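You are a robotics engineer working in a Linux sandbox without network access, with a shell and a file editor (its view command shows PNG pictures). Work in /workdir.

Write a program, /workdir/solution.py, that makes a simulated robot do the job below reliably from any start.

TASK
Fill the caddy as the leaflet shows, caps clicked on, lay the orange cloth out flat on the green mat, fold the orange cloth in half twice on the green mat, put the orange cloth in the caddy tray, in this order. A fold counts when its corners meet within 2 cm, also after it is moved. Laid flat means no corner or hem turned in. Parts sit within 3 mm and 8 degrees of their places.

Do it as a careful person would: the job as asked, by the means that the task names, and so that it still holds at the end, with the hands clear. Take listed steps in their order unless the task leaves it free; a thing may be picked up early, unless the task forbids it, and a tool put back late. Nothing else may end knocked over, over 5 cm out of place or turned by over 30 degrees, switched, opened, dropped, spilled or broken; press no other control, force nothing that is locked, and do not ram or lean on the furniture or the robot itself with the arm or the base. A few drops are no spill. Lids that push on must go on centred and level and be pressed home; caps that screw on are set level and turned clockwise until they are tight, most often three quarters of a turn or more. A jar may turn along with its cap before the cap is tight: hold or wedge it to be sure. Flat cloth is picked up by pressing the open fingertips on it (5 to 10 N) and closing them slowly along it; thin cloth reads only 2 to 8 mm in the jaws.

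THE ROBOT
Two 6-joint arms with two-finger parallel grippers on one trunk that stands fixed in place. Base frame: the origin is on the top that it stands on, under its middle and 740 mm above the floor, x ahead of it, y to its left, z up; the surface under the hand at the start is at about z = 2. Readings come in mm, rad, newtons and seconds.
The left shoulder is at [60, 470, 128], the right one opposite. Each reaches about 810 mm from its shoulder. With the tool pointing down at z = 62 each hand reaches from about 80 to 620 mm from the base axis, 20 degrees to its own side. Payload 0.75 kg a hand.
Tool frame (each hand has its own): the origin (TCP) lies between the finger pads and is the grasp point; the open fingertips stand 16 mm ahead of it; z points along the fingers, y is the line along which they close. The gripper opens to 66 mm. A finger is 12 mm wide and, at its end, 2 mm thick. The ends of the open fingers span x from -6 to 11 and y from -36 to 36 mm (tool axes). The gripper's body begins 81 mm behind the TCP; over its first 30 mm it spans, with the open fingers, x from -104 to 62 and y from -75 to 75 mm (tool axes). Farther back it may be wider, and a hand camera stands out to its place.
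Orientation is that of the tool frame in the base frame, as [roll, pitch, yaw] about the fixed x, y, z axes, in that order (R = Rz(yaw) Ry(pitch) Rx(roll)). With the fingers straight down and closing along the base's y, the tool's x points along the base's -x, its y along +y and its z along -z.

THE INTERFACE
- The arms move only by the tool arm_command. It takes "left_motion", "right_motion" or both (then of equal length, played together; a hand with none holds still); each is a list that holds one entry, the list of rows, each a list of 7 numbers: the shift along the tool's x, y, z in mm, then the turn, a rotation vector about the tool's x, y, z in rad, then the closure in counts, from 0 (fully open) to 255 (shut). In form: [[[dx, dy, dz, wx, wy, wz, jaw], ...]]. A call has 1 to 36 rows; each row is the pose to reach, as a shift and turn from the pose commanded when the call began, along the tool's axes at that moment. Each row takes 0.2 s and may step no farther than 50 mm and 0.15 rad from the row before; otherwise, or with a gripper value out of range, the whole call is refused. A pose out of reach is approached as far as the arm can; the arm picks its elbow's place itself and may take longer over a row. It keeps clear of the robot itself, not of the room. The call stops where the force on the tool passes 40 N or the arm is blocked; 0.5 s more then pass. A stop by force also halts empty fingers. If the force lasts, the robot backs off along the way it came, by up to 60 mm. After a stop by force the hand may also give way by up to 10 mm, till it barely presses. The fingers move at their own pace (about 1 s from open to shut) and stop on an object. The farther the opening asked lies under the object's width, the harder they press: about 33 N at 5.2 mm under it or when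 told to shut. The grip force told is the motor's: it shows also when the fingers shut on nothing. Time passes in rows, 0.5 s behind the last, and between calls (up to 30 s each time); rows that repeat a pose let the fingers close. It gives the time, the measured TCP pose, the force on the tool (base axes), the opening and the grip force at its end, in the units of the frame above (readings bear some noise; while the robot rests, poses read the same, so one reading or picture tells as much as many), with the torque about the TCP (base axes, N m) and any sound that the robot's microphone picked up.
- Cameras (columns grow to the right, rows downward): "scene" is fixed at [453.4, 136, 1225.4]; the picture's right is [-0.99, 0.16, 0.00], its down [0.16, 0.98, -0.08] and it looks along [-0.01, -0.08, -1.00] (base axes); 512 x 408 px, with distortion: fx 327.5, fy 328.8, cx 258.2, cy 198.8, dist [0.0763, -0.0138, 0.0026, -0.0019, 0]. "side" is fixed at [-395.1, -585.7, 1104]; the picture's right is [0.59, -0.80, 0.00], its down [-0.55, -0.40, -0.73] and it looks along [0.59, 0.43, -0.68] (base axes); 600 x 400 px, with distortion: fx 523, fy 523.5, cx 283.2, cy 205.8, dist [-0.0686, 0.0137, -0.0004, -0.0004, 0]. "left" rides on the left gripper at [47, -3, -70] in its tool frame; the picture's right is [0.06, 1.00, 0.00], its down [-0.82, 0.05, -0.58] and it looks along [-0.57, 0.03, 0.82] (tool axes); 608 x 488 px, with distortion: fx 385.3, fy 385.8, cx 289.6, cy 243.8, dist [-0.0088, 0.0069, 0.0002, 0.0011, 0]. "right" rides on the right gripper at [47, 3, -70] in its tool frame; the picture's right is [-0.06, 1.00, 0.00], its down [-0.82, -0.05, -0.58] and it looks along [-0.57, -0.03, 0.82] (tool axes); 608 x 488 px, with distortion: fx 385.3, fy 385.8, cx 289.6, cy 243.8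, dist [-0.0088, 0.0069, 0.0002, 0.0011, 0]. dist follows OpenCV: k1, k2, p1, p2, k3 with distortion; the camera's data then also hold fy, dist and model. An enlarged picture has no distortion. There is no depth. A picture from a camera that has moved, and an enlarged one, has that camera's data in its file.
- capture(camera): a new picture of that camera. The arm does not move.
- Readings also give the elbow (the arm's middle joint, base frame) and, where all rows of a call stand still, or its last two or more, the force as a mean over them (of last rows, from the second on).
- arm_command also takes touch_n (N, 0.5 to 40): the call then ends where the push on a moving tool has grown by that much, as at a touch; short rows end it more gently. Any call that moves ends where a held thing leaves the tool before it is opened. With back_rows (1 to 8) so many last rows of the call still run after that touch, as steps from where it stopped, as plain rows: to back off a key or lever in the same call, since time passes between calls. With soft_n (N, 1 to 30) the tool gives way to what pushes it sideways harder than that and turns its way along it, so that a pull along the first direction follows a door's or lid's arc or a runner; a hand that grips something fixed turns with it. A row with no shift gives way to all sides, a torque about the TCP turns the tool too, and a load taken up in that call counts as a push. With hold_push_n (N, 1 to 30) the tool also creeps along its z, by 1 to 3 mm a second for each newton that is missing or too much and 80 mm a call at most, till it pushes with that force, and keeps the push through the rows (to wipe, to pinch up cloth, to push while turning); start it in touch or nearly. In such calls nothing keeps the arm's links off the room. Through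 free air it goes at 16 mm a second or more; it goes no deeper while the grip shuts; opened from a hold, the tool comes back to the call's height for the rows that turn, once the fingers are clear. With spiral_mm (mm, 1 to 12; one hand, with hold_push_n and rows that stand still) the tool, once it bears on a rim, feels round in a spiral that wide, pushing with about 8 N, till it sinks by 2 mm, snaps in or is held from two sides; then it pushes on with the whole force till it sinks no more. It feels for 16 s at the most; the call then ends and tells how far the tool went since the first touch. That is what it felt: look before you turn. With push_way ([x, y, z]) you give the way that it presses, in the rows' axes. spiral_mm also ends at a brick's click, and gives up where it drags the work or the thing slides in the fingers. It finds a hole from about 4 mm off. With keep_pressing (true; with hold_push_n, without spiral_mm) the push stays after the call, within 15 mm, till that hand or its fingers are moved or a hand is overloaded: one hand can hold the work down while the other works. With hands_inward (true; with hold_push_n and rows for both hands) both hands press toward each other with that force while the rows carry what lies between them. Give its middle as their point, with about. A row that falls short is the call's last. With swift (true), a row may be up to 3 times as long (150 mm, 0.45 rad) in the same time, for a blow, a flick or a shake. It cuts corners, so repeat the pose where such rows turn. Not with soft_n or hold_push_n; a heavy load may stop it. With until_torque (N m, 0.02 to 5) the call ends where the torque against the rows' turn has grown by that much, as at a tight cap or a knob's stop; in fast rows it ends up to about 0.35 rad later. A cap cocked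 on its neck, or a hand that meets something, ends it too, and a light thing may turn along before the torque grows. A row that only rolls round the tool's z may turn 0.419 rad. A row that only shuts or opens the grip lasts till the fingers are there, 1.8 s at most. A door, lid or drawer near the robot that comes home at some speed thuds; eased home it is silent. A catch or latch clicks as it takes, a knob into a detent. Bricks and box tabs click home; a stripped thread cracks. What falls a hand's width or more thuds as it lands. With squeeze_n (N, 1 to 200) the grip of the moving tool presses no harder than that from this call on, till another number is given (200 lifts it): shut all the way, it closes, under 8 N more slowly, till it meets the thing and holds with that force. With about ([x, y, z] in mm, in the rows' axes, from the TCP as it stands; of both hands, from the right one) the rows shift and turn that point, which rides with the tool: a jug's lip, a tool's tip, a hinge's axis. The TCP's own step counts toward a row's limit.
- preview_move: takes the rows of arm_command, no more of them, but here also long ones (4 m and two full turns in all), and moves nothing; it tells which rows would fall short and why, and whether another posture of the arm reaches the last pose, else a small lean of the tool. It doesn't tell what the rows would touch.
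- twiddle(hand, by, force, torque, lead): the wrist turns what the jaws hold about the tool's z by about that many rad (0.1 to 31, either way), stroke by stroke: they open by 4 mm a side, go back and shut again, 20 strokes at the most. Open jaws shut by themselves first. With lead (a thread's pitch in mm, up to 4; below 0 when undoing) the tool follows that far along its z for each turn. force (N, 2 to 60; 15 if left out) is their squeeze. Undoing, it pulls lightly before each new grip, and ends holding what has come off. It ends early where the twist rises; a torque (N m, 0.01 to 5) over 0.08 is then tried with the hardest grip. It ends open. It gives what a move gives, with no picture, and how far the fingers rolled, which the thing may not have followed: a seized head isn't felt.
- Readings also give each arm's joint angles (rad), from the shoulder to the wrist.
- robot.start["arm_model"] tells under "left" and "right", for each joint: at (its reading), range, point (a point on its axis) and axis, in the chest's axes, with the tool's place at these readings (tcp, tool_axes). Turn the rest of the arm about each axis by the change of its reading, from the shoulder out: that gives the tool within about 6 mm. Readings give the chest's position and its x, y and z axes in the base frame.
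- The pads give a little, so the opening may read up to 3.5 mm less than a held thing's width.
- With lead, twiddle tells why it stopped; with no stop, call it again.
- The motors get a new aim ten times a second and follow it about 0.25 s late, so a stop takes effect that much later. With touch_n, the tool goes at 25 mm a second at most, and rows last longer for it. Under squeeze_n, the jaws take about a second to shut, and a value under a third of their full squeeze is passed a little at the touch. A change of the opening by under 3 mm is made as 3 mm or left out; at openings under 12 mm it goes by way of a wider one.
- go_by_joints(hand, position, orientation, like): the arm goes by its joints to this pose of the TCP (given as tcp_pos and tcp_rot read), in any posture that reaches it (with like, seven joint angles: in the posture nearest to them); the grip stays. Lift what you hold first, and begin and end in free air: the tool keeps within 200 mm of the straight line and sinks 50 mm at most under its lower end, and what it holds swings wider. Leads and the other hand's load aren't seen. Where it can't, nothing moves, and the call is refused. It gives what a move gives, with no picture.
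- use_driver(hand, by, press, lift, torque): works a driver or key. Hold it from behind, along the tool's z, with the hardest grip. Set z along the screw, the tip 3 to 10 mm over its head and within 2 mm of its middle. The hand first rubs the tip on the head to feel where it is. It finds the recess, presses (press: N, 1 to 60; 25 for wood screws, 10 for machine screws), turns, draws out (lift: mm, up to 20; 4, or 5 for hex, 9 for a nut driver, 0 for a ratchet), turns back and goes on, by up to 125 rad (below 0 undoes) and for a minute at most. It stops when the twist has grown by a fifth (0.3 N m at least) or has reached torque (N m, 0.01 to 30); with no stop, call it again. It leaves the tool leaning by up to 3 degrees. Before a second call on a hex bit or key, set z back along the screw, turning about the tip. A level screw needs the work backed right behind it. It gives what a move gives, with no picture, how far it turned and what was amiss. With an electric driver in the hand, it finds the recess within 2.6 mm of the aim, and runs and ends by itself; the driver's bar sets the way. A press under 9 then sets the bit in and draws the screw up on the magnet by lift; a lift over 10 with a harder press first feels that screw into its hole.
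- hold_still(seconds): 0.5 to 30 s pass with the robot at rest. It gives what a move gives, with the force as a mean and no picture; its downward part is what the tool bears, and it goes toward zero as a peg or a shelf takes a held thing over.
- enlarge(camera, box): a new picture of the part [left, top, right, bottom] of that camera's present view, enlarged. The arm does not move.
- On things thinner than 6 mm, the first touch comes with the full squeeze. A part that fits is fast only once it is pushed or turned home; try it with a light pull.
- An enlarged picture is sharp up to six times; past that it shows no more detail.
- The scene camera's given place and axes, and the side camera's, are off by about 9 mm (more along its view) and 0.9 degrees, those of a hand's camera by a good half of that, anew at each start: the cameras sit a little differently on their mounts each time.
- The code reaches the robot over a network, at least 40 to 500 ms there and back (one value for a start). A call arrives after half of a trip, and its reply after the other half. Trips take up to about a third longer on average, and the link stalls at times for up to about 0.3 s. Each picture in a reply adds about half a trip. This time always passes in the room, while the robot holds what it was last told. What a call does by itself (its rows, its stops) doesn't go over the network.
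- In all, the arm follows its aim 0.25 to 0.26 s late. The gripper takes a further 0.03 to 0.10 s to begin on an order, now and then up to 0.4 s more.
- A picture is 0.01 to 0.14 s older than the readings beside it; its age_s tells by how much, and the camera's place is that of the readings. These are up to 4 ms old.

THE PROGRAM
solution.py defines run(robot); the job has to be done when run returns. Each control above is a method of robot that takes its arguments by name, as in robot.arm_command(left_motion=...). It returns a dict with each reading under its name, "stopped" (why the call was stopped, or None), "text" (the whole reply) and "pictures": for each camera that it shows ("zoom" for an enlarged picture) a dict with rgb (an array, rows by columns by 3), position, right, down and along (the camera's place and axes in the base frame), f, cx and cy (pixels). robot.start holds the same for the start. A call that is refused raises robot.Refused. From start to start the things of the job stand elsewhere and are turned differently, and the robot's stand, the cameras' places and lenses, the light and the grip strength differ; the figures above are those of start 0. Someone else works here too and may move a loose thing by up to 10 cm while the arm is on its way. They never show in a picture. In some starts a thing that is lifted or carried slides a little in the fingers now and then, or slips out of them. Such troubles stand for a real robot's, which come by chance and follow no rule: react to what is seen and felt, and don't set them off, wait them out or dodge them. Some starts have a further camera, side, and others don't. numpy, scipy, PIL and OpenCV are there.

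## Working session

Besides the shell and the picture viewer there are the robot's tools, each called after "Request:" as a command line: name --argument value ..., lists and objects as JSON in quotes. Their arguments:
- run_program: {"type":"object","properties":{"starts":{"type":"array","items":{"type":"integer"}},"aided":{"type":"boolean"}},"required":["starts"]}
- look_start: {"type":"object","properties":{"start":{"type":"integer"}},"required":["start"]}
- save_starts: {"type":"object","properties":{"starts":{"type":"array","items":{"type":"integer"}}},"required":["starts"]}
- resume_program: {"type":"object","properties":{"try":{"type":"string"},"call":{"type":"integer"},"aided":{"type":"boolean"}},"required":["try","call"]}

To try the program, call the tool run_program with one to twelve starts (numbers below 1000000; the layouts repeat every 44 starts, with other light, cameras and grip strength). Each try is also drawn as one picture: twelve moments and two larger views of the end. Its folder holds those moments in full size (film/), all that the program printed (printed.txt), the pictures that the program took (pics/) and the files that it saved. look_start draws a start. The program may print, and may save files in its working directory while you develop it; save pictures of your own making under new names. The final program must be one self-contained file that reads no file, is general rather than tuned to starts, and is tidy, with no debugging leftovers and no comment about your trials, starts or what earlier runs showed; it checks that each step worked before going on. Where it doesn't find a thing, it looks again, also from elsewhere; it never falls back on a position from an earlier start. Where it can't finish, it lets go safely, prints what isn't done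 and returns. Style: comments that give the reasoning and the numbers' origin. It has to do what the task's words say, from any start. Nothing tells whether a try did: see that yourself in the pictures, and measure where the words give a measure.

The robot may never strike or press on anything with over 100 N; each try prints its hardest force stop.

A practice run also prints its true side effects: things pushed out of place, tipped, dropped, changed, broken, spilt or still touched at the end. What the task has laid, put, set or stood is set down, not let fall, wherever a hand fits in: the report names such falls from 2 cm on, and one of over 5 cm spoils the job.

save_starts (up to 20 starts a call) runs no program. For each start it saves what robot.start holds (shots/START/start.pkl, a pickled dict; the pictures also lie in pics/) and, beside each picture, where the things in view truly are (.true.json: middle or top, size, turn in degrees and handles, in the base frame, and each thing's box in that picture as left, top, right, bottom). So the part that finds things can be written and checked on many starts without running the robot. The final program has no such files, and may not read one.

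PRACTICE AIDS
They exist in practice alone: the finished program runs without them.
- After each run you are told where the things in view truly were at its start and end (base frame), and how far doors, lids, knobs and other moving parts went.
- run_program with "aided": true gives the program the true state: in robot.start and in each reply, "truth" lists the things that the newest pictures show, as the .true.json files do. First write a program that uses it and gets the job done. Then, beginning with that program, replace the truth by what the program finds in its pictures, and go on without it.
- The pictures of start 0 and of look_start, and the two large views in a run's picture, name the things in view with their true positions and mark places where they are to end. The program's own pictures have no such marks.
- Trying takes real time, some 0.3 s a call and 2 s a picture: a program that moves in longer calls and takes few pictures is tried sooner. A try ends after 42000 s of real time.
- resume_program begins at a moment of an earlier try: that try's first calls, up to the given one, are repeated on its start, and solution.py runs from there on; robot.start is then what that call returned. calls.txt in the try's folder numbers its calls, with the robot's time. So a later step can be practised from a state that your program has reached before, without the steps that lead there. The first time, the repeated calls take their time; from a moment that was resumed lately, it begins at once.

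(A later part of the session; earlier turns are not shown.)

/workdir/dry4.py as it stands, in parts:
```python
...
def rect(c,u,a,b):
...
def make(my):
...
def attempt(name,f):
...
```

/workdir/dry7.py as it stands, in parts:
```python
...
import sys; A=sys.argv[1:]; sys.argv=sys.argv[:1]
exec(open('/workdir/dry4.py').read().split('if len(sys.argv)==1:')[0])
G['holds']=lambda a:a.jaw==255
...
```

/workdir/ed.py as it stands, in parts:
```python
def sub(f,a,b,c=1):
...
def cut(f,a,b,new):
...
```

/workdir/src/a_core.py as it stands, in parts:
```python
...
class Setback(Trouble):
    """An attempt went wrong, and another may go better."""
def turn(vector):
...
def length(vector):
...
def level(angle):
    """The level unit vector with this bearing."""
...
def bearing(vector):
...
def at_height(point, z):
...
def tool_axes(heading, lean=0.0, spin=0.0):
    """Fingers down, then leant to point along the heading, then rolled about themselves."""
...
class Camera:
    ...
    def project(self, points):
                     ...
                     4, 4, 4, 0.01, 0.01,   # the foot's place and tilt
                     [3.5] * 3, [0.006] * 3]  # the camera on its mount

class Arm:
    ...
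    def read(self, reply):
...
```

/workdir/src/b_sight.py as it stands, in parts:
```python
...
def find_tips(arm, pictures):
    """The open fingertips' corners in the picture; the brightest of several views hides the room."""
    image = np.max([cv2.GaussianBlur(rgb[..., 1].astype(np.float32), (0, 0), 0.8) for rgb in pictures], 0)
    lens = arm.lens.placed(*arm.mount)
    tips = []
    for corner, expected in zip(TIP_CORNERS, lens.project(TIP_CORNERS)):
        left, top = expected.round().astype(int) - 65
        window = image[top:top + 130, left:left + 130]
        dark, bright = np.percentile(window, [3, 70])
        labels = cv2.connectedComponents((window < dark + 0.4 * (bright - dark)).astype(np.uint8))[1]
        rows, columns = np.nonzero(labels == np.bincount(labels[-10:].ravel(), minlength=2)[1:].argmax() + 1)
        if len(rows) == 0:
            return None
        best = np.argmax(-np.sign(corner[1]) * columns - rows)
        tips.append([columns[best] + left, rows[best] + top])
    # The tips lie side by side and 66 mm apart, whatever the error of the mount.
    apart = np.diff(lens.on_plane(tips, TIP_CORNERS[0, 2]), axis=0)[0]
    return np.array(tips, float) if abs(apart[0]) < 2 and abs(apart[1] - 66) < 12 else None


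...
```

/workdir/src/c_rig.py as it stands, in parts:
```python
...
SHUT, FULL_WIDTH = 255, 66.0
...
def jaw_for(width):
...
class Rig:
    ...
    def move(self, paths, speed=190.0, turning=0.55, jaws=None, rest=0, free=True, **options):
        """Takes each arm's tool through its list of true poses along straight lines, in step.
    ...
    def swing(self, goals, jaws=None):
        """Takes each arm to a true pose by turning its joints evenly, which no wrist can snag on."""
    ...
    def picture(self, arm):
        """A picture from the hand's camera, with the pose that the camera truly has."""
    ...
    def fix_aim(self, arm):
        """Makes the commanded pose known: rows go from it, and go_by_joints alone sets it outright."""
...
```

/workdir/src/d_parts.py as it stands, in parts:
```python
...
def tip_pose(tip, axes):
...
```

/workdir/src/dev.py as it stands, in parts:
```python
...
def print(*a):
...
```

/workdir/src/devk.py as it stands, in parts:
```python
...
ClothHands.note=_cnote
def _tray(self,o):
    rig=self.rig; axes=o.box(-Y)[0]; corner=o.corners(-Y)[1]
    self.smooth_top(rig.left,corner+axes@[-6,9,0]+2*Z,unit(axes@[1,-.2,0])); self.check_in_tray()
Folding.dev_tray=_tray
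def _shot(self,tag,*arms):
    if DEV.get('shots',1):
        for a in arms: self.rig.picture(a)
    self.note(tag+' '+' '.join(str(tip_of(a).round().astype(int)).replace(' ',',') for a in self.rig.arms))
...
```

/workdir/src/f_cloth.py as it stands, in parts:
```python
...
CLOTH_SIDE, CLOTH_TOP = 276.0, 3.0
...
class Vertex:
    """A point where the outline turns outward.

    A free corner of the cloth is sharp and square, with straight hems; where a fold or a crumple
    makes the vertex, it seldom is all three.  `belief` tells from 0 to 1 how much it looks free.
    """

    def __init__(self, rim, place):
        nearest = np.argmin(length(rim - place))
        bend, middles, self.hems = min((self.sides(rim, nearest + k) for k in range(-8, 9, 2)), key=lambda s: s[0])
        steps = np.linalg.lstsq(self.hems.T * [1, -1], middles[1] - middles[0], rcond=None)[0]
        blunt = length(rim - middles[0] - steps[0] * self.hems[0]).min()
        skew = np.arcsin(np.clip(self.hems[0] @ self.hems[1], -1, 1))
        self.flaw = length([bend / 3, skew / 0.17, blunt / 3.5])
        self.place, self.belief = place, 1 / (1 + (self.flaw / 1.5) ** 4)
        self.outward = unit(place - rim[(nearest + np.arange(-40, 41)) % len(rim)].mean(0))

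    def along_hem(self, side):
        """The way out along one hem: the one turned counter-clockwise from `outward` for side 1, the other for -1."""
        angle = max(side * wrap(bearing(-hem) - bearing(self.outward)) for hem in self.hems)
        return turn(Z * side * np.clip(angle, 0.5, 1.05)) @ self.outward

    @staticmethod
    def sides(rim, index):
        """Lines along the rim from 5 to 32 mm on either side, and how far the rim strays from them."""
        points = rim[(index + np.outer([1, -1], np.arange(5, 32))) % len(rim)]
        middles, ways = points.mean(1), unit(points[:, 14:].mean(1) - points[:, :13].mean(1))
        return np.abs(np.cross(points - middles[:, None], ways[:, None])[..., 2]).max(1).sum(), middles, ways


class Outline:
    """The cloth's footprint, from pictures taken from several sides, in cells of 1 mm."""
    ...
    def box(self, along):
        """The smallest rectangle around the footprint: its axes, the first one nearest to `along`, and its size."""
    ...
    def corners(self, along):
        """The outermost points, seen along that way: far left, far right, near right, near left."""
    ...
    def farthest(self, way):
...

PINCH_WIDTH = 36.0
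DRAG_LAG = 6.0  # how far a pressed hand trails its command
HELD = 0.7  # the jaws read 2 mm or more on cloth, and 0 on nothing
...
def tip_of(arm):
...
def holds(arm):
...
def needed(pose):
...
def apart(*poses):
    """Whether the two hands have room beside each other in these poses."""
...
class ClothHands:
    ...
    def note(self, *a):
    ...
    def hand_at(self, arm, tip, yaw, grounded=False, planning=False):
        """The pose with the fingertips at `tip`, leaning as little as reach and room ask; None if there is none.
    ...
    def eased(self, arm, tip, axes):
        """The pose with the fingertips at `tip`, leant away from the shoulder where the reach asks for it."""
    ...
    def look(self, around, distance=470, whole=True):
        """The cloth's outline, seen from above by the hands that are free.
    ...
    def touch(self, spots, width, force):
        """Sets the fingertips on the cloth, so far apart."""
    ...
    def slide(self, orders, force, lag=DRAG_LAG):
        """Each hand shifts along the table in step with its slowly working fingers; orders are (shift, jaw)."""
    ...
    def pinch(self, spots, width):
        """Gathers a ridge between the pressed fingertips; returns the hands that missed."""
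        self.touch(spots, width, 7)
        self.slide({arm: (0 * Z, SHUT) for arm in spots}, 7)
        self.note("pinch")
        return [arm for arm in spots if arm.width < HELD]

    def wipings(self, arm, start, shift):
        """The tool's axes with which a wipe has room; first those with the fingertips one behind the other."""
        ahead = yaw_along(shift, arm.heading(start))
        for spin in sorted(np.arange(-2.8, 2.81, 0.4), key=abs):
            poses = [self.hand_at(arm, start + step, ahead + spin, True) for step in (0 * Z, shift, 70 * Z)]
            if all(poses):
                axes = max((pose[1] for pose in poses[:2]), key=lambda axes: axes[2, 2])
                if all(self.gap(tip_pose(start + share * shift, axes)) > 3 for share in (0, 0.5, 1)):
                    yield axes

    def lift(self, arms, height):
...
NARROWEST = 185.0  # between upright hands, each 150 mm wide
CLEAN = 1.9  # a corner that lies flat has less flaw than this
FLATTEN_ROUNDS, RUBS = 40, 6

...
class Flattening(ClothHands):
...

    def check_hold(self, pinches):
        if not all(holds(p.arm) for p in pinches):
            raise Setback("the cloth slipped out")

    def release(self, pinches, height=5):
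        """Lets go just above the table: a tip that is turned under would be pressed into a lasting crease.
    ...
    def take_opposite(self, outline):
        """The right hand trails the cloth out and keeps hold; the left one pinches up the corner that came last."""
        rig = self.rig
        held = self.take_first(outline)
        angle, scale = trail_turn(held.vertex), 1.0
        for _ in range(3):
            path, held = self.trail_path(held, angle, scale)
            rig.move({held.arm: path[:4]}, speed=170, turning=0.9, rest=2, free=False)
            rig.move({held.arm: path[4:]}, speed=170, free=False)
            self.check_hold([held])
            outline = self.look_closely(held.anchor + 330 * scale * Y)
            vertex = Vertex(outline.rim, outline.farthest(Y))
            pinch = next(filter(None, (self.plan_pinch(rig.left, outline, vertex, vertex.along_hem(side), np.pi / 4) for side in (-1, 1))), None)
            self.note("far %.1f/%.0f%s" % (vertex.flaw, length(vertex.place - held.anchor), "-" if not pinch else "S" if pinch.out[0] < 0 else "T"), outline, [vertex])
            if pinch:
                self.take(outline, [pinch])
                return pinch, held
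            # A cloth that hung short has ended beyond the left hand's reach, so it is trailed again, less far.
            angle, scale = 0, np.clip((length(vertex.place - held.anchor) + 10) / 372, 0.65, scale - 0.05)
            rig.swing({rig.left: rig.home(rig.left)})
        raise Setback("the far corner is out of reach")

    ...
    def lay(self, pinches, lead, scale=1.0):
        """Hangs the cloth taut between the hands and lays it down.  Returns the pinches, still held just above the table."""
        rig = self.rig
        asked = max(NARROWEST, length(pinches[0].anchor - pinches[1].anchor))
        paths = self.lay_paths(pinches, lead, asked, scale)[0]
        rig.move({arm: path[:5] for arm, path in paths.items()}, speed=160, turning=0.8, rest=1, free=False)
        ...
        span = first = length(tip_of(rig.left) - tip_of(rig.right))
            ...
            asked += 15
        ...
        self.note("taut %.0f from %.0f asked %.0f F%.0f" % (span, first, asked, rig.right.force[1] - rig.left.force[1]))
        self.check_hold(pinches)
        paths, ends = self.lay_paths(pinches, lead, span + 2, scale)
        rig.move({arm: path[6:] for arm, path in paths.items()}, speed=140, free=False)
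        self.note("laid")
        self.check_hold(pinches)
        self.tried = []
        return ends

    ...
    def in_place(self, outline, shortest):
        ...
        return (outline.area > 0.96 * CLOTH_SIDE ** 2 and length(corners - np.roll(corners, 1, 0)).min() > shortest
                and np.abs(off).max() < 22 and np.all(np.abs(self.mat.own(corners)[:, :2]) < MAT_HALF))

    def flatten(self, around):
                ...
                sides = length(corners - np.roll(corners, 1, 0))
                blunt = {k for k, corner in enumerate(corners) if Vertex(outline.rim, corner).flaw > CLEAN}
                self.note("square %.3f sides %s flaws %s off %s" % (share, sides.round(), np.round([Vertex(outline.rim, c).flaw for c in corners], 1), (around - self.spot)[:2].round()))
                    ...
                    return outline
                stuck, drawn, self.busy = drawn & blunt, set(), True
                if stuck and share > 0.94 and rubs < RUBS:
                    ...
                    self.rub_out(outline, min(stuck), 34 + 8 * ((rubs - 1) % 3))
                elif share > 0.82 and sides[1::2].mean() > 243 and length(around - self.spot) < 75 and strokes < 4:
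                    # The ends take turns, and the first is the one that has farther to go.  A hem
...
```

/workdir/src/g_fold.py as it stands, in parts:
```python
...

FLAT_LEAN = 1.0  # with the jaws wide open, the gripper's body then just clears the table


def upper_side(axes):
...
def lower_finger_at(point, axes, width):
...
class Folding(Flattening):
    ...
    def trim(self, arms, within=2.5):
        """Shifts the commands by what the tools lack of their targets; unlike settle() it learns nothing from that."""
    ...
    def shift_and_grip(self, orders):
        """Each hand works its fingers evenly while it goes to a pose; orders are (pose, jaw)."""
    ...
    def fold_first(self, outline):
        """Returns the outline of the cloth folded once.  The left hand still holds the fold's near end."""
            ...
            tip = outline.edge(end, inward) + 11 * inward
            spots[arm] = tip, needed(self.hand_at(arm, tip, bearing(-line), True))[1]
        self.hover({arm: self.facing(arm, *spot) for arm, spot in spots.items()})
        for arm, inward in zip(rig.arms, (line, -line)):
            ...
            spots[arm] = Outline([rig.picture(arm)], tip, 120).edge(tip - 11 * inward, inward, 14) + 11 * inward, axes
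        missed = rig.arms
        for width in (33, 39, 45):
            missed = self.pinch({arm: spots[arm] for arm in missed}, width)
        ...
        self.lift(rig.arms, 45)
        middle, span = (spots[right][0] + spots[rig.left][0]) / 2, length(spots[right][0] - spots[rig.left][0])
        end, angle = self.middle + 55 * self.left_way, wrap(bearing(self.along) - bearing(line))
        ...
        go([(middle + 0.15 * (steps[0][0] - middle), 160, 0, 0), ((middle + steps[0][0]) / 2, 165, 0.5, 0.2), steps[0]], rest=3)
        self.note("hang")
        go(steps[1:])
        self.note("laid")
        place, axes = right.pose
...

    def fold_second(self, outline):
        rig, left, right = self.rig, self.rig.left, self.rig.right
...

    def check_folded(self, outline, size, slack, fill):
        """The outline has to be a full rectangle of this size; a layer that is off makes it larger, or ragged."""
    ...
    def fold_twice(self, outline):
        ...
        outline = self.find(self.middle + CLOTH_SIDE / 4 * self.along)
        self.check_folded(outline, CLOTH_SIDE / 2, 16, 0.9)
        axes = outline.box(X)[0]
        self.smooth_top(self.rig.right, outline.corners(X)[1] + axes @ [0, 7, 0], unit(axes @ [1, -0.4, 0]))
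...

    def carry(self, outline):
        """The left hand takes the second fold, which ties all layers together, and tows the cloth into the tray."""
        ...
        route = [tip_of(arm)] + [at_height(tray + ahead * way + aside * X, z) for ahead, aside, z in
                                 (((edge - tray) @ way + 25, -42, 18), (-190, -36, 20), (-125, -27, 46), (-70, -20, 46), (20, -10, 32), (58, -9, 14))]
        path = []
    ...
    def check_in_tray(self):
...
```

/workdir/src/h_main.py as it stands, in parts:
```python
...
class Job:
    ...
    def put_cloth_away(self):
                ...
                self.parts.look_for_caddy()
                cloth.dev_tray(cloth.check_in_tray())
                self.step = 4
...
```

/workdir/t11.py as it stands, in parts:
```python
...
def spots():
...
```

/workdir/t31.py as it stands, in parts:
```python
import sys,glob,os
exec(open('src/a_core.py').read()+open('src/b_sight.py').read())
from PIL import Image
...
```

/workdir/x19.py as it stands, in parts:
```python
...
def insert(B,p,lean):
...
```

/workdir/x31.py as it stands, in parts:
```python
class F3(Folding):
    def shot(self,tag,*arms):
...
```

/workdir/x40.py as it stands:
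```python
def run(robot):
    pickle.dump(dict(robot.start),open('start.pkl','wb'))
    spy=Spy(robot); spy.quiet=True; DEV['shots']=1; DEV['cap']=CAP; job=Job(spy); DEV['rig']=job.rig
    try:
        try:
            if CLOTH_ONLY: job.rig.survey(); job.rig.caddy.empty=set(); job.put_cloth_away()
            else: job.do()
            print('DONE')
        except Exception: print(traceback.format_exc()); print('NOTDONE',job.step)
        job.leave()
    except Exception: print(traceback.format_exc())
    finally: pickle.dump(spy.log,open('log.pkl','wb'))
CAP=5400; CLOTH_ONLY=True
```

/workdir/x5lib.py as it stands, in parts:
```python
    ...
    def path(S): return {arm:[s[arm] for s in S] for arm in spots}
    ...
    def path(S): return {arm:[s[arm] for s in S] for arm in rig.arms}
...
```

```bash
cd /workdir && cp -r src src_v10 && cat > /tmp/e1.py <<'EOF'
import sys; sys.path.insert(0,'/workdir')
from ed import *
sub('b_sight.py','abs(apart[1] - 66) < 12','abs(apart[1] - 66) < 22')
sub('a_core.py','[3.5] * 3, [0.006] * 3]  # the camera on its mount','4, 3, 5, [0.006] * 3]   # the camera on its mount')
# flatten
sub('f_cloth.py','''CLEAN = 1.9  # a corner that lies flat has less flaw than this
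FLATTEN_ROUNDS, RUBS = 40, 6''','''# A corner that lies flat has less flaw than the first; one whose tip is turned in, more than the
# second.  In between are tips that only curl up a little.
CLEAN, CURLED = 1.9, 3.3
FLATTEN_ROUNDS, RUBS = 40, 4''')
sub('f_cloth.py','np.abs(off).max() < 22 and','np.abs(off).max() < 32 and')
sub('f_cloth.py','''if Vertex(outline.rim, corner).flaw > CLEAN}''','''if Vertex(outline.rim, corner).flaw > (CURLED if strokes + rubs > 1 else CLEAN)}''')
sub('f_cloth.py','''length(around - self.spot) < 75 and strokes < 4:''','''length(around - self.spot) < 75 and strokes < (6 if share > 0.95 else 4):''')
sub('f_cloth.py','''stuck, drawn, self.busy = drawn & blunt, set(), True''','''stuck = [k for k in drawn if Vertex(outline.rim, corners[k]).flaw > CURLED]
                drawn, self.busy = set(), True''')
# fold 1
cut('g_fold.py','''        missed = rig.arms
''','''        middle, span = (spots''','''        arms = rig.arms
        for width in (33, 37, 41, 45):
            self.pinch({arm: spots[arm] for arm in arms}, width)
            # A ridge that is gathered evenly reads 1.5 to 4.5 mm; any other has come from one side.
            arms = [arm for arm in arms if not (1.45 < arm.width < 4.5 or (width == 45 and holds(arm)))]
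            if not arms:
                break
            self.slide({arm: (0 * Z, jaw_for(width)) for arm in arms}, PINCH_FORCE)
            self.lift(arms, 35)
        else:
            raise Setback("the pinch missed the cloth")
        self.lift(rig.arms, 45)
''')
sub('g_fold.py','''            spots[arm] = tip, needed(self.hand_at(arm, tip, bearing(-line), True))[1]
''','''            # Pressing bends the arm so that the finger away from its shoulder rises; that one starts lower.
            spots[arm] = tip, turn(0.007 * np.sign(arm.shoulder[1]) * line) @ needed(self.hand_at(arm, tip, bearing(-line), True))[1]
''')
sub('g_fold.py','''        self.note("hang")
''','''        self.note("hang")
        self.check_hold(rig.arms)
''')
sub('g_fold.py','''        self.note("laid")
        place, axes = right.pose''','''        self.note("laid")
        self.check_hold(rig.arms)
        place, axes = right.pose''')
sub('f_cloth.py','''    def check_hold(self, pinches):
        if not all(holds(p.arm) for p in pinches):
            raise Setback("the cloth slipped out")

''','')
sub('f_cloth.py','''    def wipings(self, arm, start, shift):''','''    @staticmethod
    def check_hold(arms):
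        if not all(map(holds, arms)):
            raise Setback("the cloth slipped out")

    def wipings(self, arm, start, shift):''')
sub('f_cloth.py','self.check_hold([held])','self.check_hold([held.arm])')
sub('f_cloth.py','self.check_hold(pinches)','self.check_hold(rig.arms)',2)
cut('f_cloth.py','''        """Gathers a ridge between the pressed fingertips; returns''','''    @staticmethod
    def check_hold''','''        """Gathers a ridge between the pressed fingertips."""
        self.touch(spots, width, PINCH_FORCE)
        self.slide({arm: (0 * Z, SHUT) for arm in spots}, PINCH_FORCE)
        self.note("pinch")

''')
sub('f_cloth.py','PINCH_WIDTH = 36.0\n','PINCH_WIDTH, PINCH_FORCE = 36.0, 8.5\n')
# fold 2
cut('g_fold.py','    def fold_second(self, outline):','    def check_folded(','''    def take_corners(self, corner, along):
        """The right hand gets a finger under the raised end, and clamps both layers near their corner.

        Returns where it holds them, and the tool's axes.
        """
        rig, right = self.rig, self.rig.right
        inward = np.cross(Z, along)
        # The right hand leans away from the left one throughout: a turn in the cloth's plane would warp it.
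        axes = turn(-inward * FLAT_LEAN) @ turn(along * 0.42) @ tool_axes(bearing(along), 0, -np.pi / 2)

        def finger(depth, aside, z):
            return lower_finger_at(at_height(corner + depth * along + aside * inward, z), axes, FULL_WIDTH)

        rig.swing({right: finger(-35, -50, 70)}, jaws={right: 0})
        for depth in (28, 36, 44):
            rig.move({right: [finger(-25, 10, 25), finger(-8, 58, 9)]}, speed=110)
            self.trim([right])
            self.shot("before", right)
            # The finger goes in where the edge is high, well past the lower layer's hem, and then makes for the corners.
            for pose in (finger(depth, 58, 7), finger(depth, 30, 7)):
                rig.move({right: [pose]}, speed=50, free=False)
                self.trim([right])
                self.shot("slid", right)
            place = at_height(corner + depth * along + 28 * inward, 21)
            self.shift_and_grip({right: (tip_pose(place, axes), SHUT)})
            self.shot("clamped", right)
            if right.width > TWO_LAYERS or (depth == 44 and holds(right)):
                return place, axes
            self.shift_and_grip({right: (finger(depth, 30, 14), 0)})
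            rig.move({right: [finger(-25, 30, 14)]}, speed=60, free=False)
        raise Setback("the fingers missed the corners")

    def fold_second(self, outline):
        rig, left, right = self.rig, self.rig.left, self.rig.right
        along, inward, _ = outline.box(X)[0].T
        # The raised end comes forward by so much that it doesn't draw the rest along, and toward the
        # corners by so much that its hem stays all but taut.
        fold_start, fold_axes = at_height(tip_of(left) - 18 * inward + 22 * along, 70), left.pose[1]
        left.target = None
        rig.move({left: [tip_pose(fold_start, fold_axes)]}, speed=60, free=False)
        self.trim([left], 5)
        outline = Outline([rig.picture(right)], self.middle)
        far_fold, far_corner, near_corner = (outline.farthest(way) for way in (along + inward, along - inward, -along - inward))
        self.shot("lifted %s" % np.round([far_fold[:2], far_corner[:2], near_corner[:2]]).tolist())
        corner_start, flat = self.take_corners(near_corner, along)
        held = tip_of(right) - near_corner

        def turn_over(shares, far_corner):
            # The corners spring back a little when they are let go, so they are carried 6 mm beyond their place.
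            ends = (at_height(far_fold + ((far_corner - far_fold) @ along - 13) * along - 17 * inward, 20),
                    at_height(far_corner - (held @ along - 6) * along + (held @ inward - 1) * inward, 15))
            paths = {left: [], right: []}
            for share in shares:
                rise, turned = np.sin(np.pi * share), min(1, 1.6 * share)
                paths[left].append(self.eased(left, fold_start + share * (ends[0] - fold_start) + rise * (62 * Z + 12 * inward),
                                              fold_axes @ turn(-Z * np.pi * turned)))
                axes = turn(inward * FLAT_LEAN * min(1, 1.3 * share)) @ flat
                paths[right].append(self.eased(right, corner_start + share * (ends[1] - corner_start) + rise * 82 * Z, axes))
            rig.move(paths, speed=90, turning=0.8, free=False)
            self.check_hold(rig.arms)
            return ends

        # Turning over draws the far end along a little, so the hand looks at it again before it comes down.
        turn_over(np.linspace(0.1, 0.8, 8), far_corner)
        close = Outline([rig.picture(right)], far_corner, 60)
        self.shot("nearly %s" % (close.found and (close.farthest(along - inward) - far_corner).round()))
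        if close.found and length(close.farthest(along - inward) - far_corner) < 32:
            far_corner = close.farthest(along - inward)
        fold_end, corner_end = turn_over((0.9, 1.0), far_corner)
        self.trim(rig.arms, 3)
        self.shot("over %s" % np.round([fold_end[:2], corner_end[:2]]).tolist(), right, left)
        # The left hand's lower finger stays between the layers while it opens.  The right hand's
        # near finger stays too, and then strokes the corners down, which stand up in front of it.
        fold_axes, stroking = left.target[1], turn(-inward * 0.2) @ right.target[1]
        self.shift_and_grip({left: (lower_finger_at(fold_end, fold_axes, 22), jaw_for(22)),
                             right: (lower_finger_at(corner_end, stroking, 36), jaw_for(36))})
        self.shot("open", right)
        stroke_end = corner_end + (held @ along + 6) * along - 20 * inward
        rig.move({left: [lower_finger_at(fold_end + step, fold_axes, 22) for step in (24 * inward + 8 * Z, 40 * inward + 70 * Z)],
                  right: [lower_finger_at(at_height(stroke_end, z), stroking, 36) for z in (12, 105)]}, speed=60, free=False)
        self.shot("off", right)
        for arm in rig.arms:
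            rig.fix_aim(arm)

''')
sub('g_fold.py','''FLAT_LEAN = 1.0  # with the jaws wide open, the gripper's body then just clears the table
''','''FLAT_LEAN = 1.0  # with the jaws wide open, the gripper's body then just clears the table
TWO_LAYERS = 1.75  # clamped by their faces, two layers read 1.8 mm or more, and one reads less
''')
cut('g_fold.py','''        self.check_folded(outline, CLOTH_SIDE / 2, 16, 0.9)
''','''    def carry(''','''        self.check_folded(outline, CLOTH_SIDE / 2, 14, 0.91)
        return outline

''')
sub('g_fold.py','(58, -9, 14)','(65, -9, 14)')
sub('h_main.py','cloth.dev_tray(cloth.check_in_tray())','cloth.check_in_tray()')
cut('devk.py','def _tray(','def _shot(','')
EOF
python3 /tmp/e1.py && ./mk.sh x40.py && cat dry8.py | head -50; cat dry7.py | head -30
```

```text
exec(open('/workdir/dry4.py').read().split("if len(sys.argv)==1")[0])
Folding.trim=lambda *a:None; G['holds']=lambda a:a.jaw==255
for my in (-40,-90,-140):
  for dx,a in ((12,.12),(-15,-.12)):
    rig,w=make(my); print(my,dx,a)
    S['poly']=rect(w.middle+(69+dx/3)*X,level(a/3),140,140); o=w.look(w.middle); axes=o.box(X)[0]
    attempt('iron',lambda:w.smooth_top(rig.right, o.corners(X)[1] + axes @ [0, 7, 0], unit(axes @ [1, -0.4, 0]))); o=w.look(w.middle)
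    attempt('carry',lambda:w.carry(o))
    S['poly']=rect(rig.caddy.world(TRAY_MIDDLE)-10*Y,level(.2+a),146,138); S['C']=S['poly'][:120:30]; o=w.look(rig.caddy.world(TRAY_MIDDLE)); w.check_in_tray=lambda:None
    attempt('tray',lambda:w.dev_tray(o))
    o=w.look(rig.caddy.world(TRAY_MIDDLE)); attempt('fetch',lambda:w.take_first(o)); print([tip_of(a).round() for a in rig.arms],[a.jaw for a in rig.arms]); attempt('letgo',w.let_go)
"""replay planning on saved outlines: dry7.py again|apex run:start:call ..."""
import sys; A=sys.argv[1:]; sys.argv=sys.argv[:1]
exec(open('/workdir/dry4.py').read().split('if len(sys.argv)==1:')[0])
G['holds']=lambda a:a.jaw==255
def note2(s,tag,o=None,pair=()):
    S['tag']=tag[:12]
    if pair: print('   ',tag,' '.join('c%d:%.0f/%.1f'%(np.argmin(length(S['C']-v.place)),length(S['C']-v.place).min(),v.flaw) for v in pair))
    if tag=='shut': print('    shut',[(a.name[0],tip_of(a)[:2].round().tolist(),'lean %.2f'%np.arccos(-a.pose[1][2,2]),'q5 %.1f'%a.q[5]) for a in s.rig.arms if a.jaw==255])
ClothHands.note=note2
_n=G['needed']
def nd(p):
    if not p and os.environ.get('V'): f=traceback.extract_stack()[-2]; print('     no:',f.name,f.line[:70])
    return _n(p)
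G['needed']=nd
for a in A[1:]:
    r,s,c=a.split(':'); d=pickle.load(open(f'/workdir/runs/{r}_start{s}/o{int(c):03d}.pkl','rb')); cams=[]
    for k in d['cams']:
        m=Camera.__new__(Camera); m.fingers=np.zeros((488,608),bool); m.__dict__.update(k); cams.append(m)
    o=Outline(cams,d['around']); rig,w=make(round(d['mat'][1]/50+.8)*50-40); S['poly']=o.rim[::4]; S['C']=d['C']; print(a); t=time.time()
    if A[0]=='again': attempt('again',lambda:print('  ->',w.lay_again(o),'%.1fs'%(time.time()-t)))
    else:
        st=pickle.load(open(f'/workdir/runs/{r}_start{s}/s{int(c):03d}.pkl','rb')); rig.left.q=rig.left.goal=st['arms'][0]['q']; rig.left.errors=st['arms'][0]['errors']; rig.left.target=None; rig.left.jaw=255
        h=types.SimpleNamespace(arm=rig.left,anchor=at_height(tip_of(rig.left),3)); w.release=lambda *p:None; w.look_closely=lambda p:o
        attempt('apex',lambda:w.take_apex(h,h))
```

```bash
cd /workdir && cat dry4.py | head -70
```

```text
"""kinematic dry run of the cloth work on synthetic pictures: python3 dry4.py [rims]"""
import sys,os,types,builtins,pickle,time,traceback
src=open('/workdir/solution.py').read(); G={}; exec(src,G); globals().update(G); print=builtins.print; G['print']=print
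os.makedirs('/tmp/dry',exist_ok=True); os.chdir('/tmp/dry'); S={}
def play(self,plans,jaws=None,free=True,**o):
    for arm,plan in plans.items():
        Q=np.array([arm.q]+list(plan)); st=np.abs(np.diff(Q,axis=0)).max(); arm.q=arm.goal=Q[-1]; g=[S['w'].gap(arm.truly(q)) for q in Q[1:]]
        if Q[1:,2].min()<.5 or np.abs(Q[1:,4]).min()<.2 or st>.35 or (min(g)<6 and S['tag'] not in('pinched','in')):
            print('  WARN',S['tag'],arm.name,(arm.truly(Q[1+np.argmin(g)])[0]).round(),'elbow %.2f pitch %.2f step %.2f gap %.0f'%(Q[1:,2].min(),np.abs(Q[1:,4]).min(),st,min(g)))
    from scipy.spatial import cKDTree
    n=len(next(iter(plans.values()))); d=999
    for k in range(n):
        P=[a.truly(plans[a][k] if a in plans else a.q) for a in self.arms]
        if length(P[0][0]-P[1][0])<400:
            P=[p[0]+HAND@p[1].T for p in P]; d=min(d,cKDTree(P[0]).query(P[1])[0].min())
    if d<15: print('  HANDS',S['tag'],round(d))
    return dict(stopped=None,text='')
def picture(s,a):
    c=a.lens.placed(*a.eye(a.pose)); im=np.zeros((488,608,3),np.uint8); im[:]=(70,150,90); cv2.fillPoly(im,[c.project(S['poly'][c.depth(S['poly'])>30]).astype(np.int32)],(220,130,40)); c.rgb=im; c.fingers=np.zeros((488,608),bool); return c
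def send(s,rows,**k):
    for a,r in rows.items():
        if 'push_way' in k and abs((a.aim[1]@k['push_way'])[2])<.5: continue
    return dict(stopped=None,text='')
Arm.width=property(lambda s:2.,lambda s,v:None); Rig.play=play; Rig.send=send; Rig.fix_aim=lambda s,a:None; Rig.settle=lambda *a,**k:None; Rig.picture=picture; Rig.look=picture
def note(s,tag,o=None,pair=()):
    S['tag']=tag[:12]
    if pair: S['pair']=tag+' '+' '.join('c%d:%.0f/%.2f'%(np.argmin(length(S['C']-v.place)),length(S['C']-v.place).min(),v.belief) for v in pair)
ClothHands.note=note; ClothHands.shot=lambda s,t,*a:note(s,t)
def rect(c,u,a,b):
    v=np.cross(Z,u); K=[c+u*a/2*i+v*b/2*j for i,j in((1,1),(1,-1),(-1,-1),(-1,1),(1,1))]; return np.vstack([np.linspace(K[k],K[k+1],30) for k in range(4)])
def make(my):
    rig=Rig(types.SimpleNamespace(start=pickle.load(open('/workdir/shots/0/start.pkl','rb')),Refused=KeyError)); rig.caddy=Caddy((337,my+320,0)); rig.mat=Mat((374,my,0),rig.caddy)
    S['tag']='home'; w=S['w']=Folding(rig); rig.go_home(rig.arms); return rig,w
def attempt(name,f):
    S['tag']=name
    try: f()
    except Trouble as e: print("  TROUBLE",name,S["tag"],e,[f.lineno for f in traceback.extract_tb(e.__traceback__)],traceback.extract_tb(e.__traceback__)[-2].line[:90])
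if len(sys.argv)==1:
  for my in (-40,-90,-140):
    rig,w=make(my)
    for dx,a in ((0,0),(18,.12),(-18,-.12)):
        print(my,dx,a); S['poly']=rect(w.spot+dx*X,level(a),276,276); S['C']=S['poly'][:120:30]; o=w.look(w.spot)
        for sg in (1,-1): attempt('stroke%d'%sg,lambda:w.stroke(o,sg,36))
        attempt('fold1',lambda:w.fold_first(o)); attempt('letgo',w.let_go)
        attempt('lay',lambda:w.lay(o,w.plan_lay(o,w.vertices(o)))); attempt('trail',lambda:w.trail(o,w.vertices(o))); w.tried=[]; w.released=[]; w.led=None
else:
  for f,rim,V,area,C,tag in pickle.load(open('/workdir/cache_o.pkl','rb')):
    rig,w=make(round(pickle.load(open('/workdir/'+f,'rb'))['mat'][1]/50+.8)*50-40); S['poly']=rim; S['C']=C; S['pair']='trail'; o=w.look(rim.mean(0)); t=time.time(); vs=w.vertices(o)
    pp=area>22000 and w.plan_lay(o,vs); print(f[5:-4].replace('_start',':'),area//1000,S['pair'],'%.1fs'%(time.time()-t) if time.time()-t>2 else '')
    attempt('go',lambda:w.lay(o,pp) if pp else w.trail(o,vs))
```

```bash
cd /workdir && cat > dry10.py <<'EOF'
exec(open('/workdir/dry4.py').read().split("if len(sys.argv)==1")[0])
Folding.trim=lambda *a:None; G['holds']=lambda a:a.jaw==255
def sg(self,orders):
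    self.rig.move({a:[p] for a,(p,j) in orders.items()})
    for a,(p,j) in orders.items(): a.jaw=j
Folding.shift_and_grip=sg
W=[2.]
Arm.width=property(lambda s:W[0],lambda s,v:None)
def note(s,tag,o=None,pair=()):
    S['tag']=tag[:12]
    if tag=='laid': S['poly']=rect(s.middle,X,280,144)
    if tag.startswith('lifted'): W[0]=S['w2']
    if tag.startswith(('nearly','over')): print('  ',tag)
ClothHands.note=note; ClothHands.shot=lambda s,t,*a:note(s,t)
for my in (-40,-90,-140):
  for dx,dy,a,w2 in ((0,0,0,2.),(30,30,.1,1.5),(-10,-30,-.1,2.)):
    rig,w=make(my); print(my,dx,dy,a); W[0]=2.; S['w2']=w2
    S['poly']=rect(w.spot+dx*X+dy*Y,level(a),276,276); S['C']=S['poly'][:120:30]; o=w.look(w.spot)
    def f():
        o2=w.fold_first(o); w.fold_second(o2)
    attempt('fold',f); rig.left.jaw=rig.right.jaw=0
    S['poly']=rect(w.middle+69*X,level(a/3),140,140); o=w.look(w.middle)
    attempt('carry',lambda:w.carry(o))
EOF
python3 dry10.py 2>&1 | head -70
```

```text
-40 0 0 0
   nearly [1. 9. 0.]
   over [[479.0, -36.0], [470.0, -124.0]]
  HANDS over [[479.0 13
  WARN open right [ 519. -147.   31.] elbow 1.29 pitch 0.73 step 0.03 gap -2
-40 30 30 0.1
  HANDS fold 2
  HANDS fold 8
   nearly [0. 9. 0.]
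   over [[478.0, -36.0], [453.0, -124.0]]
  HANDS over [[478.0 13
  WARN open right [ 519. -148.   31.] elbow 1.29 pitch 0.69 step 0.04 gap -2
-40 -10 -30 -0.1
   nearly [1. 9. 0.]
   over [[479.0, -36.0], [470.0, -124.0]]
  HANDS over [[479.0 13
  WARN open right [ 519. -147.   31.] elbow 1.29 pitch 0.73 step 0.03 gap -2
-90 0 0 0
   nearly [1. 9. 0.]
   over [[479.0, -36.0], [470.0, -124.0]]
  HANDS over [[479.0 13
  WARN open right [ 519. -147.   31.] elbow 1.29 pitch 0.73 step 0.03 gap -2
-90 30 30 0.1
  HANDS fold 2
  HANDS fold 8
   nearly [0. 9. 0.]
   over [[478.0, -36.0], [453.0, -124.0]]
  HANDS over [[478.0 13
  WARN open right [ 519. -148.   31.] elbow 1.29 pitch 0.69 step 0.04 gap -2
-90 -10 -30 -0.1
   nearly [1. 9. 0.]
   over [[479.0, -36.0], [470.0, -124.0]]
  HANDS over [[479.0 13
  WARN open right [ 519. -147.   31.] elbow 1.29 pitch 0.73 step 0.03 gap -2
-140 0 0 0
   nearly [0. 9. 0.]
   over [[479.0, -76.0], [470.0, -164.0]]
  WARN open right [ 519. -187.   31.] elbow 1.40 pitch 0.71 step 0.03 gap -2
-140 30 30 0.1
  HANDS fold 6
   nearly [-1.  8.  0.]
   over [[478.0, -76.0], [453.0, -165.0]]
  WARN open right [ 518. -188.   31.] elbow 1.40 pitch 0.68 step 0.04 gap -1
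-140 -10 -30 -0.1
   nearly [0. 9. 0.]
   over [[479.0, -76.0], [470.0, -164.0]]
  WARN open right [ 519. -187.   31.] elbow 1.40 pitch 0.71 step 0.03 gap -2
```

```bash
cd /workdir && cat > /tmp/d.py <<'EOF'
s=open('/workdir/dry10.py').read()
s=s.replace("if tag.startswith(('nearly','over')): print('  ',tag)","""if tag.startswith('nearly'):
        c=picture(s.rig,s.rig.right); P=s.middle+[140,-72,0]; print(tag,'pix',c.project(np.array([P,P+10*X,P-15*Y,P+15*X-15*Y])).round().tolist(),'cam',c.position.round(),'tip',tip_of(s.rig.right).round()); cv2.imwrite('/workdir/v/a.png',c.rgb[...,::-1])""").replace("for my in (-40,-90,-140)","for my in (-40,)").replace(",(30,30,.1,1.5),(-10,-30,-.1,2.))",",)")
exec(s)
EOF
python3 /tmp/d.py | head; python3 kl.py 061 66,76,81,84 '^over|^lifted|^open |^off ' | cut -c1-200 | head -40
```

```text
-40 0 0 0
nearly [1. 9. 0.] pix [[26.0, -42.0], [-10.0, -39.0], [-15.0, -115.0], [-77.0, -111.0]] cam [ 421. -208.  125.] tip [ 423. -133.   64.]
  HANDS over [[479.0 13
  WARN open right [ 519. -147.   31.] elbow 1.29 pitch 0.73 step 0.03 gap -2
66 
  #320 lifted [[503.0, -18.0], [504.0, -156.0], [222.0, -141.0]] [260,-51,,68] [,266,-196,,292] [1.7, 65.5] [[504,-158,4],[496,-157,3],[221,-142,3],[231,-145,4]] 0.4680.0
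  #338 over [[490.0, -35.0], [488.0, -126.0]] [486,-39,,21] [,488,-123,,,16] [1.7, 1.7] [[492,-161,4],[484,-160,3],[489,-166,17],[394,-106,4]] 0.2532.0
  #340 open [499,-35,,26] [,510,-137,,,11] [21.8, 36.1] [[491,-162,3],[484,-160,3],[490,-163,3],[394,-106,4]] 0.2528.0
  #342 off [499,,,4,,93] [,534,-150,,100] [21.8, 36.1] [[492,-162,3],[484,-160,3],[490,-163,4],[394,-106,4]] 0.2528.0
  #379 off [306,333,146] [,294,-398,,264] [29.7, 66.1] [[268,202,6],[266,207,5],[265,207,6],[288,310,6]] 0.2623.0 DONE
76 
  #202 lifted [[494.0, -13.0], [488.0, -149.0], [215.0, -146.0]] [250,-51,,70] [,256,-201,,292] [1.6, 65.6] [[217,-146,4],[485,-154,3],[492,-153,3],[214,-147,3]] 0.4680.0
  #225 over [[481.0, -31.0], [473.0, -123.0]] [478,-34,,18] [,473,-122,,,16] [2.0, 1.8] [[483,-157,27],[487,-153,4],[489,-154,3],[477,-157,32]] 0.2432.0
  #227 open [490,-28,,25] [,487,-131,,,12] [22.0, 36.0] [[495,-153,10],[487,-154,5],[489,-154,4],[492,-162,14]] 0.2619.0
  #229 off [486,,12,,91] [,511,-148,,,98] [22.0, 35.8] [[496,-153,5],[487,-154,4],[489,-154,3],[494,-162,3]] 0.2618.0
  #268 off [303,341,147] [,295,-397,,265] [30.4, 65.8] [[273,210,6],[265,219,5],[263,220,5],[269,208,7]] 0.2624.0 DONE
81 
  #139 lifted [[491.0, -17.0], [491.0, -135.0], [216.0, -143.0]] [248,-50,,68] [,255,-200,,296] [1.8, 66.0] [[216,-144,3],[487,-159,5],[491,-157,3],[215,-143,3]] 0.4778.0
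  #164 over [[479.0, -35.0], [470.0, -112.0]] [481,-36,,20] [,469,-112,,,13] [1.8, 1.6] [[395,-98,4],[478,-161,4],[480,-161,3],[479,-139,5]] 0.2529.0
  #166 open [480,-45,,27] [,481,-115,,,20] [22.1, 36.3] [[394,-98,4],[478,-161,3],[480,-161,3],[478,-147,5]] 0.2632.0
  #168 off [476,,-7,,93] [,503,-129,,110] [22.1, 36.3] [[394,-98,4],[478,-161,3],[480,-161,3],[478,-147,5]] 0.2627.0
  #209 off [302,336,153] [,293,-398,,264] [29.9, 66.0] [[277,313,6],[238,208,6],[236,210,5],[249,224,7]] 0.2733.0
  #550 lifted [[494.0, -20.0], [492.0, -136.0], [216.0, -144.0]] [252,-51,,72] [,257,-200,,296] [2.3, 66.0] [[216,-146,3],[488,-159,13],[489,-158,5],[213,-143,3]] 0.4682.0
  #569 over [[482.0, -38.0], [476.0, -110.0]] [483,-37,,21] [,475,-109,,,14] [2.3, 2.1] [[492,-145,30],[489,-162,3],[488,-159,3],[485,-144,32]] 0.2532.0
  #571 open [484,-46,,28] [,483,-109,,,13] [22.3, 36.1] [[508,-150,14],[489,-162,3],[488,-158,3],[503,-148,14]] 0.2630.0
  #573 off [480,,-9,100] [,508,-119,,103] [22.3, 36.1] [[509,-151,3],[489,-163,3],[488,-158,3],[505,-149,7]] 0.2718.0 NOTDONE 1
84 
  #271 lifted [[500.0, -19.0], [498.0, -155.0], [220.0, -143.0]] [258,-52,,69] [,262,-200,,293] [1.8, 65.8] [[496,-158,6],[494,-155,3],[218,-144,3],[223,-143,9]] 0.4579.0
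  #294 over [[487.0, -36.0], [482.0, -131.0]] [483,-39,,18] [,481,-128,,,16] [1.8, 1.5] [[486,-162,6],[483,-159,4],[482,-166,10],[391,-103,4]] 0.2627.0
  #296 open [499,-32,,26] [,502,-142,,,11] [21.8, 35.6] [[487,-162,3],[483,-159,2],[484,-164,6],[392,-103,4]] 0.2626.0
  #298 off [498,,,8,,91] [,523,-156,,100] [21.8, 35.4] [[486,-162,7],[483,-159,3],[482,-164,7],[392,-103,4]] 0.2626.0
  #337 off [300,339,146] [,295,-397,,265] [29.9, 66.0] [[264,214,8],[265,215,6],[251,218,8],[278,324,6]] 0.2626.0 DONE
```

```bash
cd /workdir && cat f4.py | head -30; python3 f4.py 053 054 055 056 061 2>&1 | cut -c1-200 | head -50; cat pc.py | head -20
```

```text
# f4.py RUNS : fold-2 error sources
import sys,glob,re,numpy as np
def fmt(v): return ''.join('%4.0f'%x for x in v)
A=[]
for r in sys.argv[1:]:
  for f in sorted(glob.glob(f'runs/{r}_start*/out.txt')):
    order=None;S={}
    for l in open(f):
        m=re.match(r'K #(\d+) .*?\|(.*?)\| (\[.*?\]) \|(\[\[.*\]\]) (\S+) (\S+)',l)
        if not m: continue
        C=np.array(eval(m[4]),float); tag=m[2].split()[0]
        if tag=='flat': order=[np.argmax(C@w) for w in([1,1,0],[1,-1,0],[-1,-1,0],[-1,1,0])]; S={}; F=C[order]
        if order is None: continue
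        tips=[np.array([float(x) for x in re.findall(r'-?\d+',t)]) for t in re.findall(r'\[[-\d,]+\]',m[2])[-2:]]
        if tag in('lifted','clamped','over','open','off') and len(tips)==2: S[tag]=(C[order],tips,m[2])
        if tag=='box' and 'off' in S and 'lifted' in S:
            K=C[order]; seen=np.array(eval(re.search(r'\[\[.*\]\]',S['lifted'][2])[0])); al=np.r_[seen[1]-seen[2],0]; al/=np.linalg.norm(al); M=np.array([al,np.cross([0,0,1],al),[0,0,1]])
            far=np.r_[seen[1],0]; near=np.r_[seen[2],0]; Rt=S['over'][1][1]*[1,1,0]
            row=np.r_[(M@(S['lifted'][0][0]-far))[:2],(M@(S['over'][0][0]-S['lifted'][0][0]))[:2],(M@(K[0]-S['over'][0][0]))[:2],(M@(S['clamped'][1][1]-near))[:2],(M@(Rt-far))[:2],M@(K[2]-Rt),M@(K[3]-Rt),F[2:,2]]
            if abs(row[10:16]).max()<60: A.append(row)
            print(f[5:-8].replace('_start',':').ljust(7),'seenerr',fmt(row[:2]),' drag',fmt(row[2:4]),' rel',fmt(row[4:6]),' held',fmt(row[6:8]),' land',fmt(row[8:10]),' L3',fmt(row[10:13]),' L4',fmt(row[13:16]),' z0',fmt(row[16:])); S={}
A=np.array(A); print(fmt(A.mean(0))); print(fmt(A.std(0)))
053:19  seenerr   -3 -11  drag   -5  -1  rel    1  -1  held   30  23  land  -23  22  L3   29 -29   6  L4   24 -35   6  z0    5   3
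053:22  seenerr    1  -4  drag   -4  -1  rel    0   0  held   20  29  land  -19  27  L3   25 -28   3  L4   24 -33   5  z0    5   4
054:1   seenerr    7  -5  drag    0   0  rel    0   0  held   27  29  land  -24  24  L3   27 -33   3  L4   26 -31   8  z0    4   4
054:10  seenerr   -5  -2  drag   -5  -2  rel    0   0  held   21  32  land  -20  31  L3   30 -36   3  L4   22 -15  12  z0    4   4
054:14  seenerr    1  -3  drag   -1  -1  rel    0   0  held   26  26  land  -23  21  L3   30 -31   3  L4   16 -35  19  z0    6   4
054:22  seenerr    1   1  drag   -6  -1  rel    0   0  held   22  28  land  -21  27  L3   26 -25   5  L4   21 -35  10  z0    3   3
054:3   seenerr    1  -2  drag   -1  -0  rel    0   0  held   25  30  land  -22  28  L3   31 -34   3  L4   26 -37  19  z0    3   3
054:38  seenerr   -1  -5  drag   -2  -0  rel    0   0  held   27  24  land  -24  22  L3   29 -34   5  L4   27 -38   6  z0    3   4
055:1   seenerr    1  -9  drag   -1   0  rel    0   0  held   24  31  land  -27  26  L3   13 -32   8  L4  -52 -10  15  z0    4   4
055:23  seenerr   -5 -10  drag   -6  -1  rel    0  -1  held   28  25  land  -23  19  L3   33 -31   9  L4   18 -30  21  z0    3   8
055:3   seenerr    1  -3  drag   -1  -0  rel    0   0  held   23  31  land  -20  29  L3   24 -37   4  L4   22 -39   9  z0    3   3
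055:9   seenerr   -0 -11  drag   -2   0  rel    0   0  held   29  29  land  -29  24  L3   29 -29   3  L4   27 -29  12  z0    7   4
061:46  seenerr   -1  -2  drag   -1  -0  rel    0   0  held   17  30  land  -15  31  L3   25 -33   4  L4   17 -42   9  z0    4   4
061:54  seenerr   -0  -3  drag   -2   0  rel    0   0  held   22  30  land  -16  28  L3   31 -34   6  L4   22 -40   5  z0    5   3
061:66  seenerr   -8  -1  drag  -12  -4  rel    0   0  held   18  33  land  -18  32  L3  -95  12   4  L4    4 -40   4  z0    3   3
061:70  seenerr    1  -2  drag    0  -1  rel    0   0  held   18  32  land  -18  32  L3   28 -38   5  L4   19 -43  19  z0    8   6
061:74  seenerr   -3 -19  drag  -12  -4  rel    0   0  held   17  30  land  -18  27  L3   11 -41   6  L4    3 -42   8  z0    3   4
061:75  seenerr   -8 -16  drag   -7  -2  rel    0   0  held   17  33  land  -16  30  L3    6 -31   7  L4    6 -45  12  z0    3   6
061:76  seenerr    4  -4  drag   -3  -1  rel    0   0  held   18  30  land  -15  27  L3   23 -31   5  L4   21 -40   3  z0    3   3
061:81  seenerr   -1 -22  drag  -11  -4  rel    0   0  held   22  29  land  -21  24  L3  -75  16   4  L4    8 -35   5  z0    3   3
061:81  seenerr   -4 -22  drag   -1  -1  rel    0   1  held   17  32  land  -16  27  L3   33 -43   3  L4   29 -41   7  z0    3   3
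061:82  seenerr  -14  23  drag   -1  -1  rel    1   0  held   20  33  land  -18  32  L3   24 -44   3  L4   10 -49   9  z0   11   4
061:84  seenerr   -4  -0  drag  -11  -4  rel    0   0  held   19  29  land  -18  26  L3  -90  21   4  L4    3 -36   7  z0   11   4
  -1  -5  -3  -1   0  -0  22  29 -20  27  25 -34   5  16 -35  11   4   4
   4   9   3   1   0   0   4   3   4   4   7   5   2  17   9   5   2   1
# pc.py COLS W run:start:call,call... : the program's own pictures by log index -> v/a.png
import sys,glob,pickle,cv2,numpy as np
cols,W=int(sys.argv[1]),int(sys.argv[2]); ims=[]
for a in sys.argv[3:]:
    r,s,cs=a.split(':'); d=f'runs/{r}_start{s}'; log=pickle.load(open(d+'/log.pkl','rb'))
    caps=[i+1 for i,l in enumerate(log) if l['call'] in('capture','enlarge')]
    fs=[f for f in sorted(glob.glob(d+'/pics/*.png'),key=lambda f:int(f.split('/')[-1].split('_')[0])) if not f.split('/')[-1].startswith('000')]
    for c in cs.split(','):
        k=max(i for i,n in enumerate(caps) if n<=int(c)); im=cv2.imread(fs[k]); im=cv2.resize(im,(W,int(W*.8)),interpolation=cv2.INTER_AREA)
        cv2.putText(im,f'{s}:{caps[k]}',(4,16),0,.5,(255,255,255),1); ims.append(im)
while len(ims)%cols: ims.append(ims[0]*0)
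cv2.imwrite('v/a.png',np.vstack([np.hstack(ims[i:i+cols]) for i in range(0,len(ims),cols)]))
```

```bash
cd /workdir && python3 pc.py 3 420 061:81:550,568 061:76:202,224 061:66:320 055:9:$(grep -m1 '|lifted' runs/055_start9/out.txt | sed 's/K #\([0-9]*\).*/\1/')
```

```text
(no output)
```

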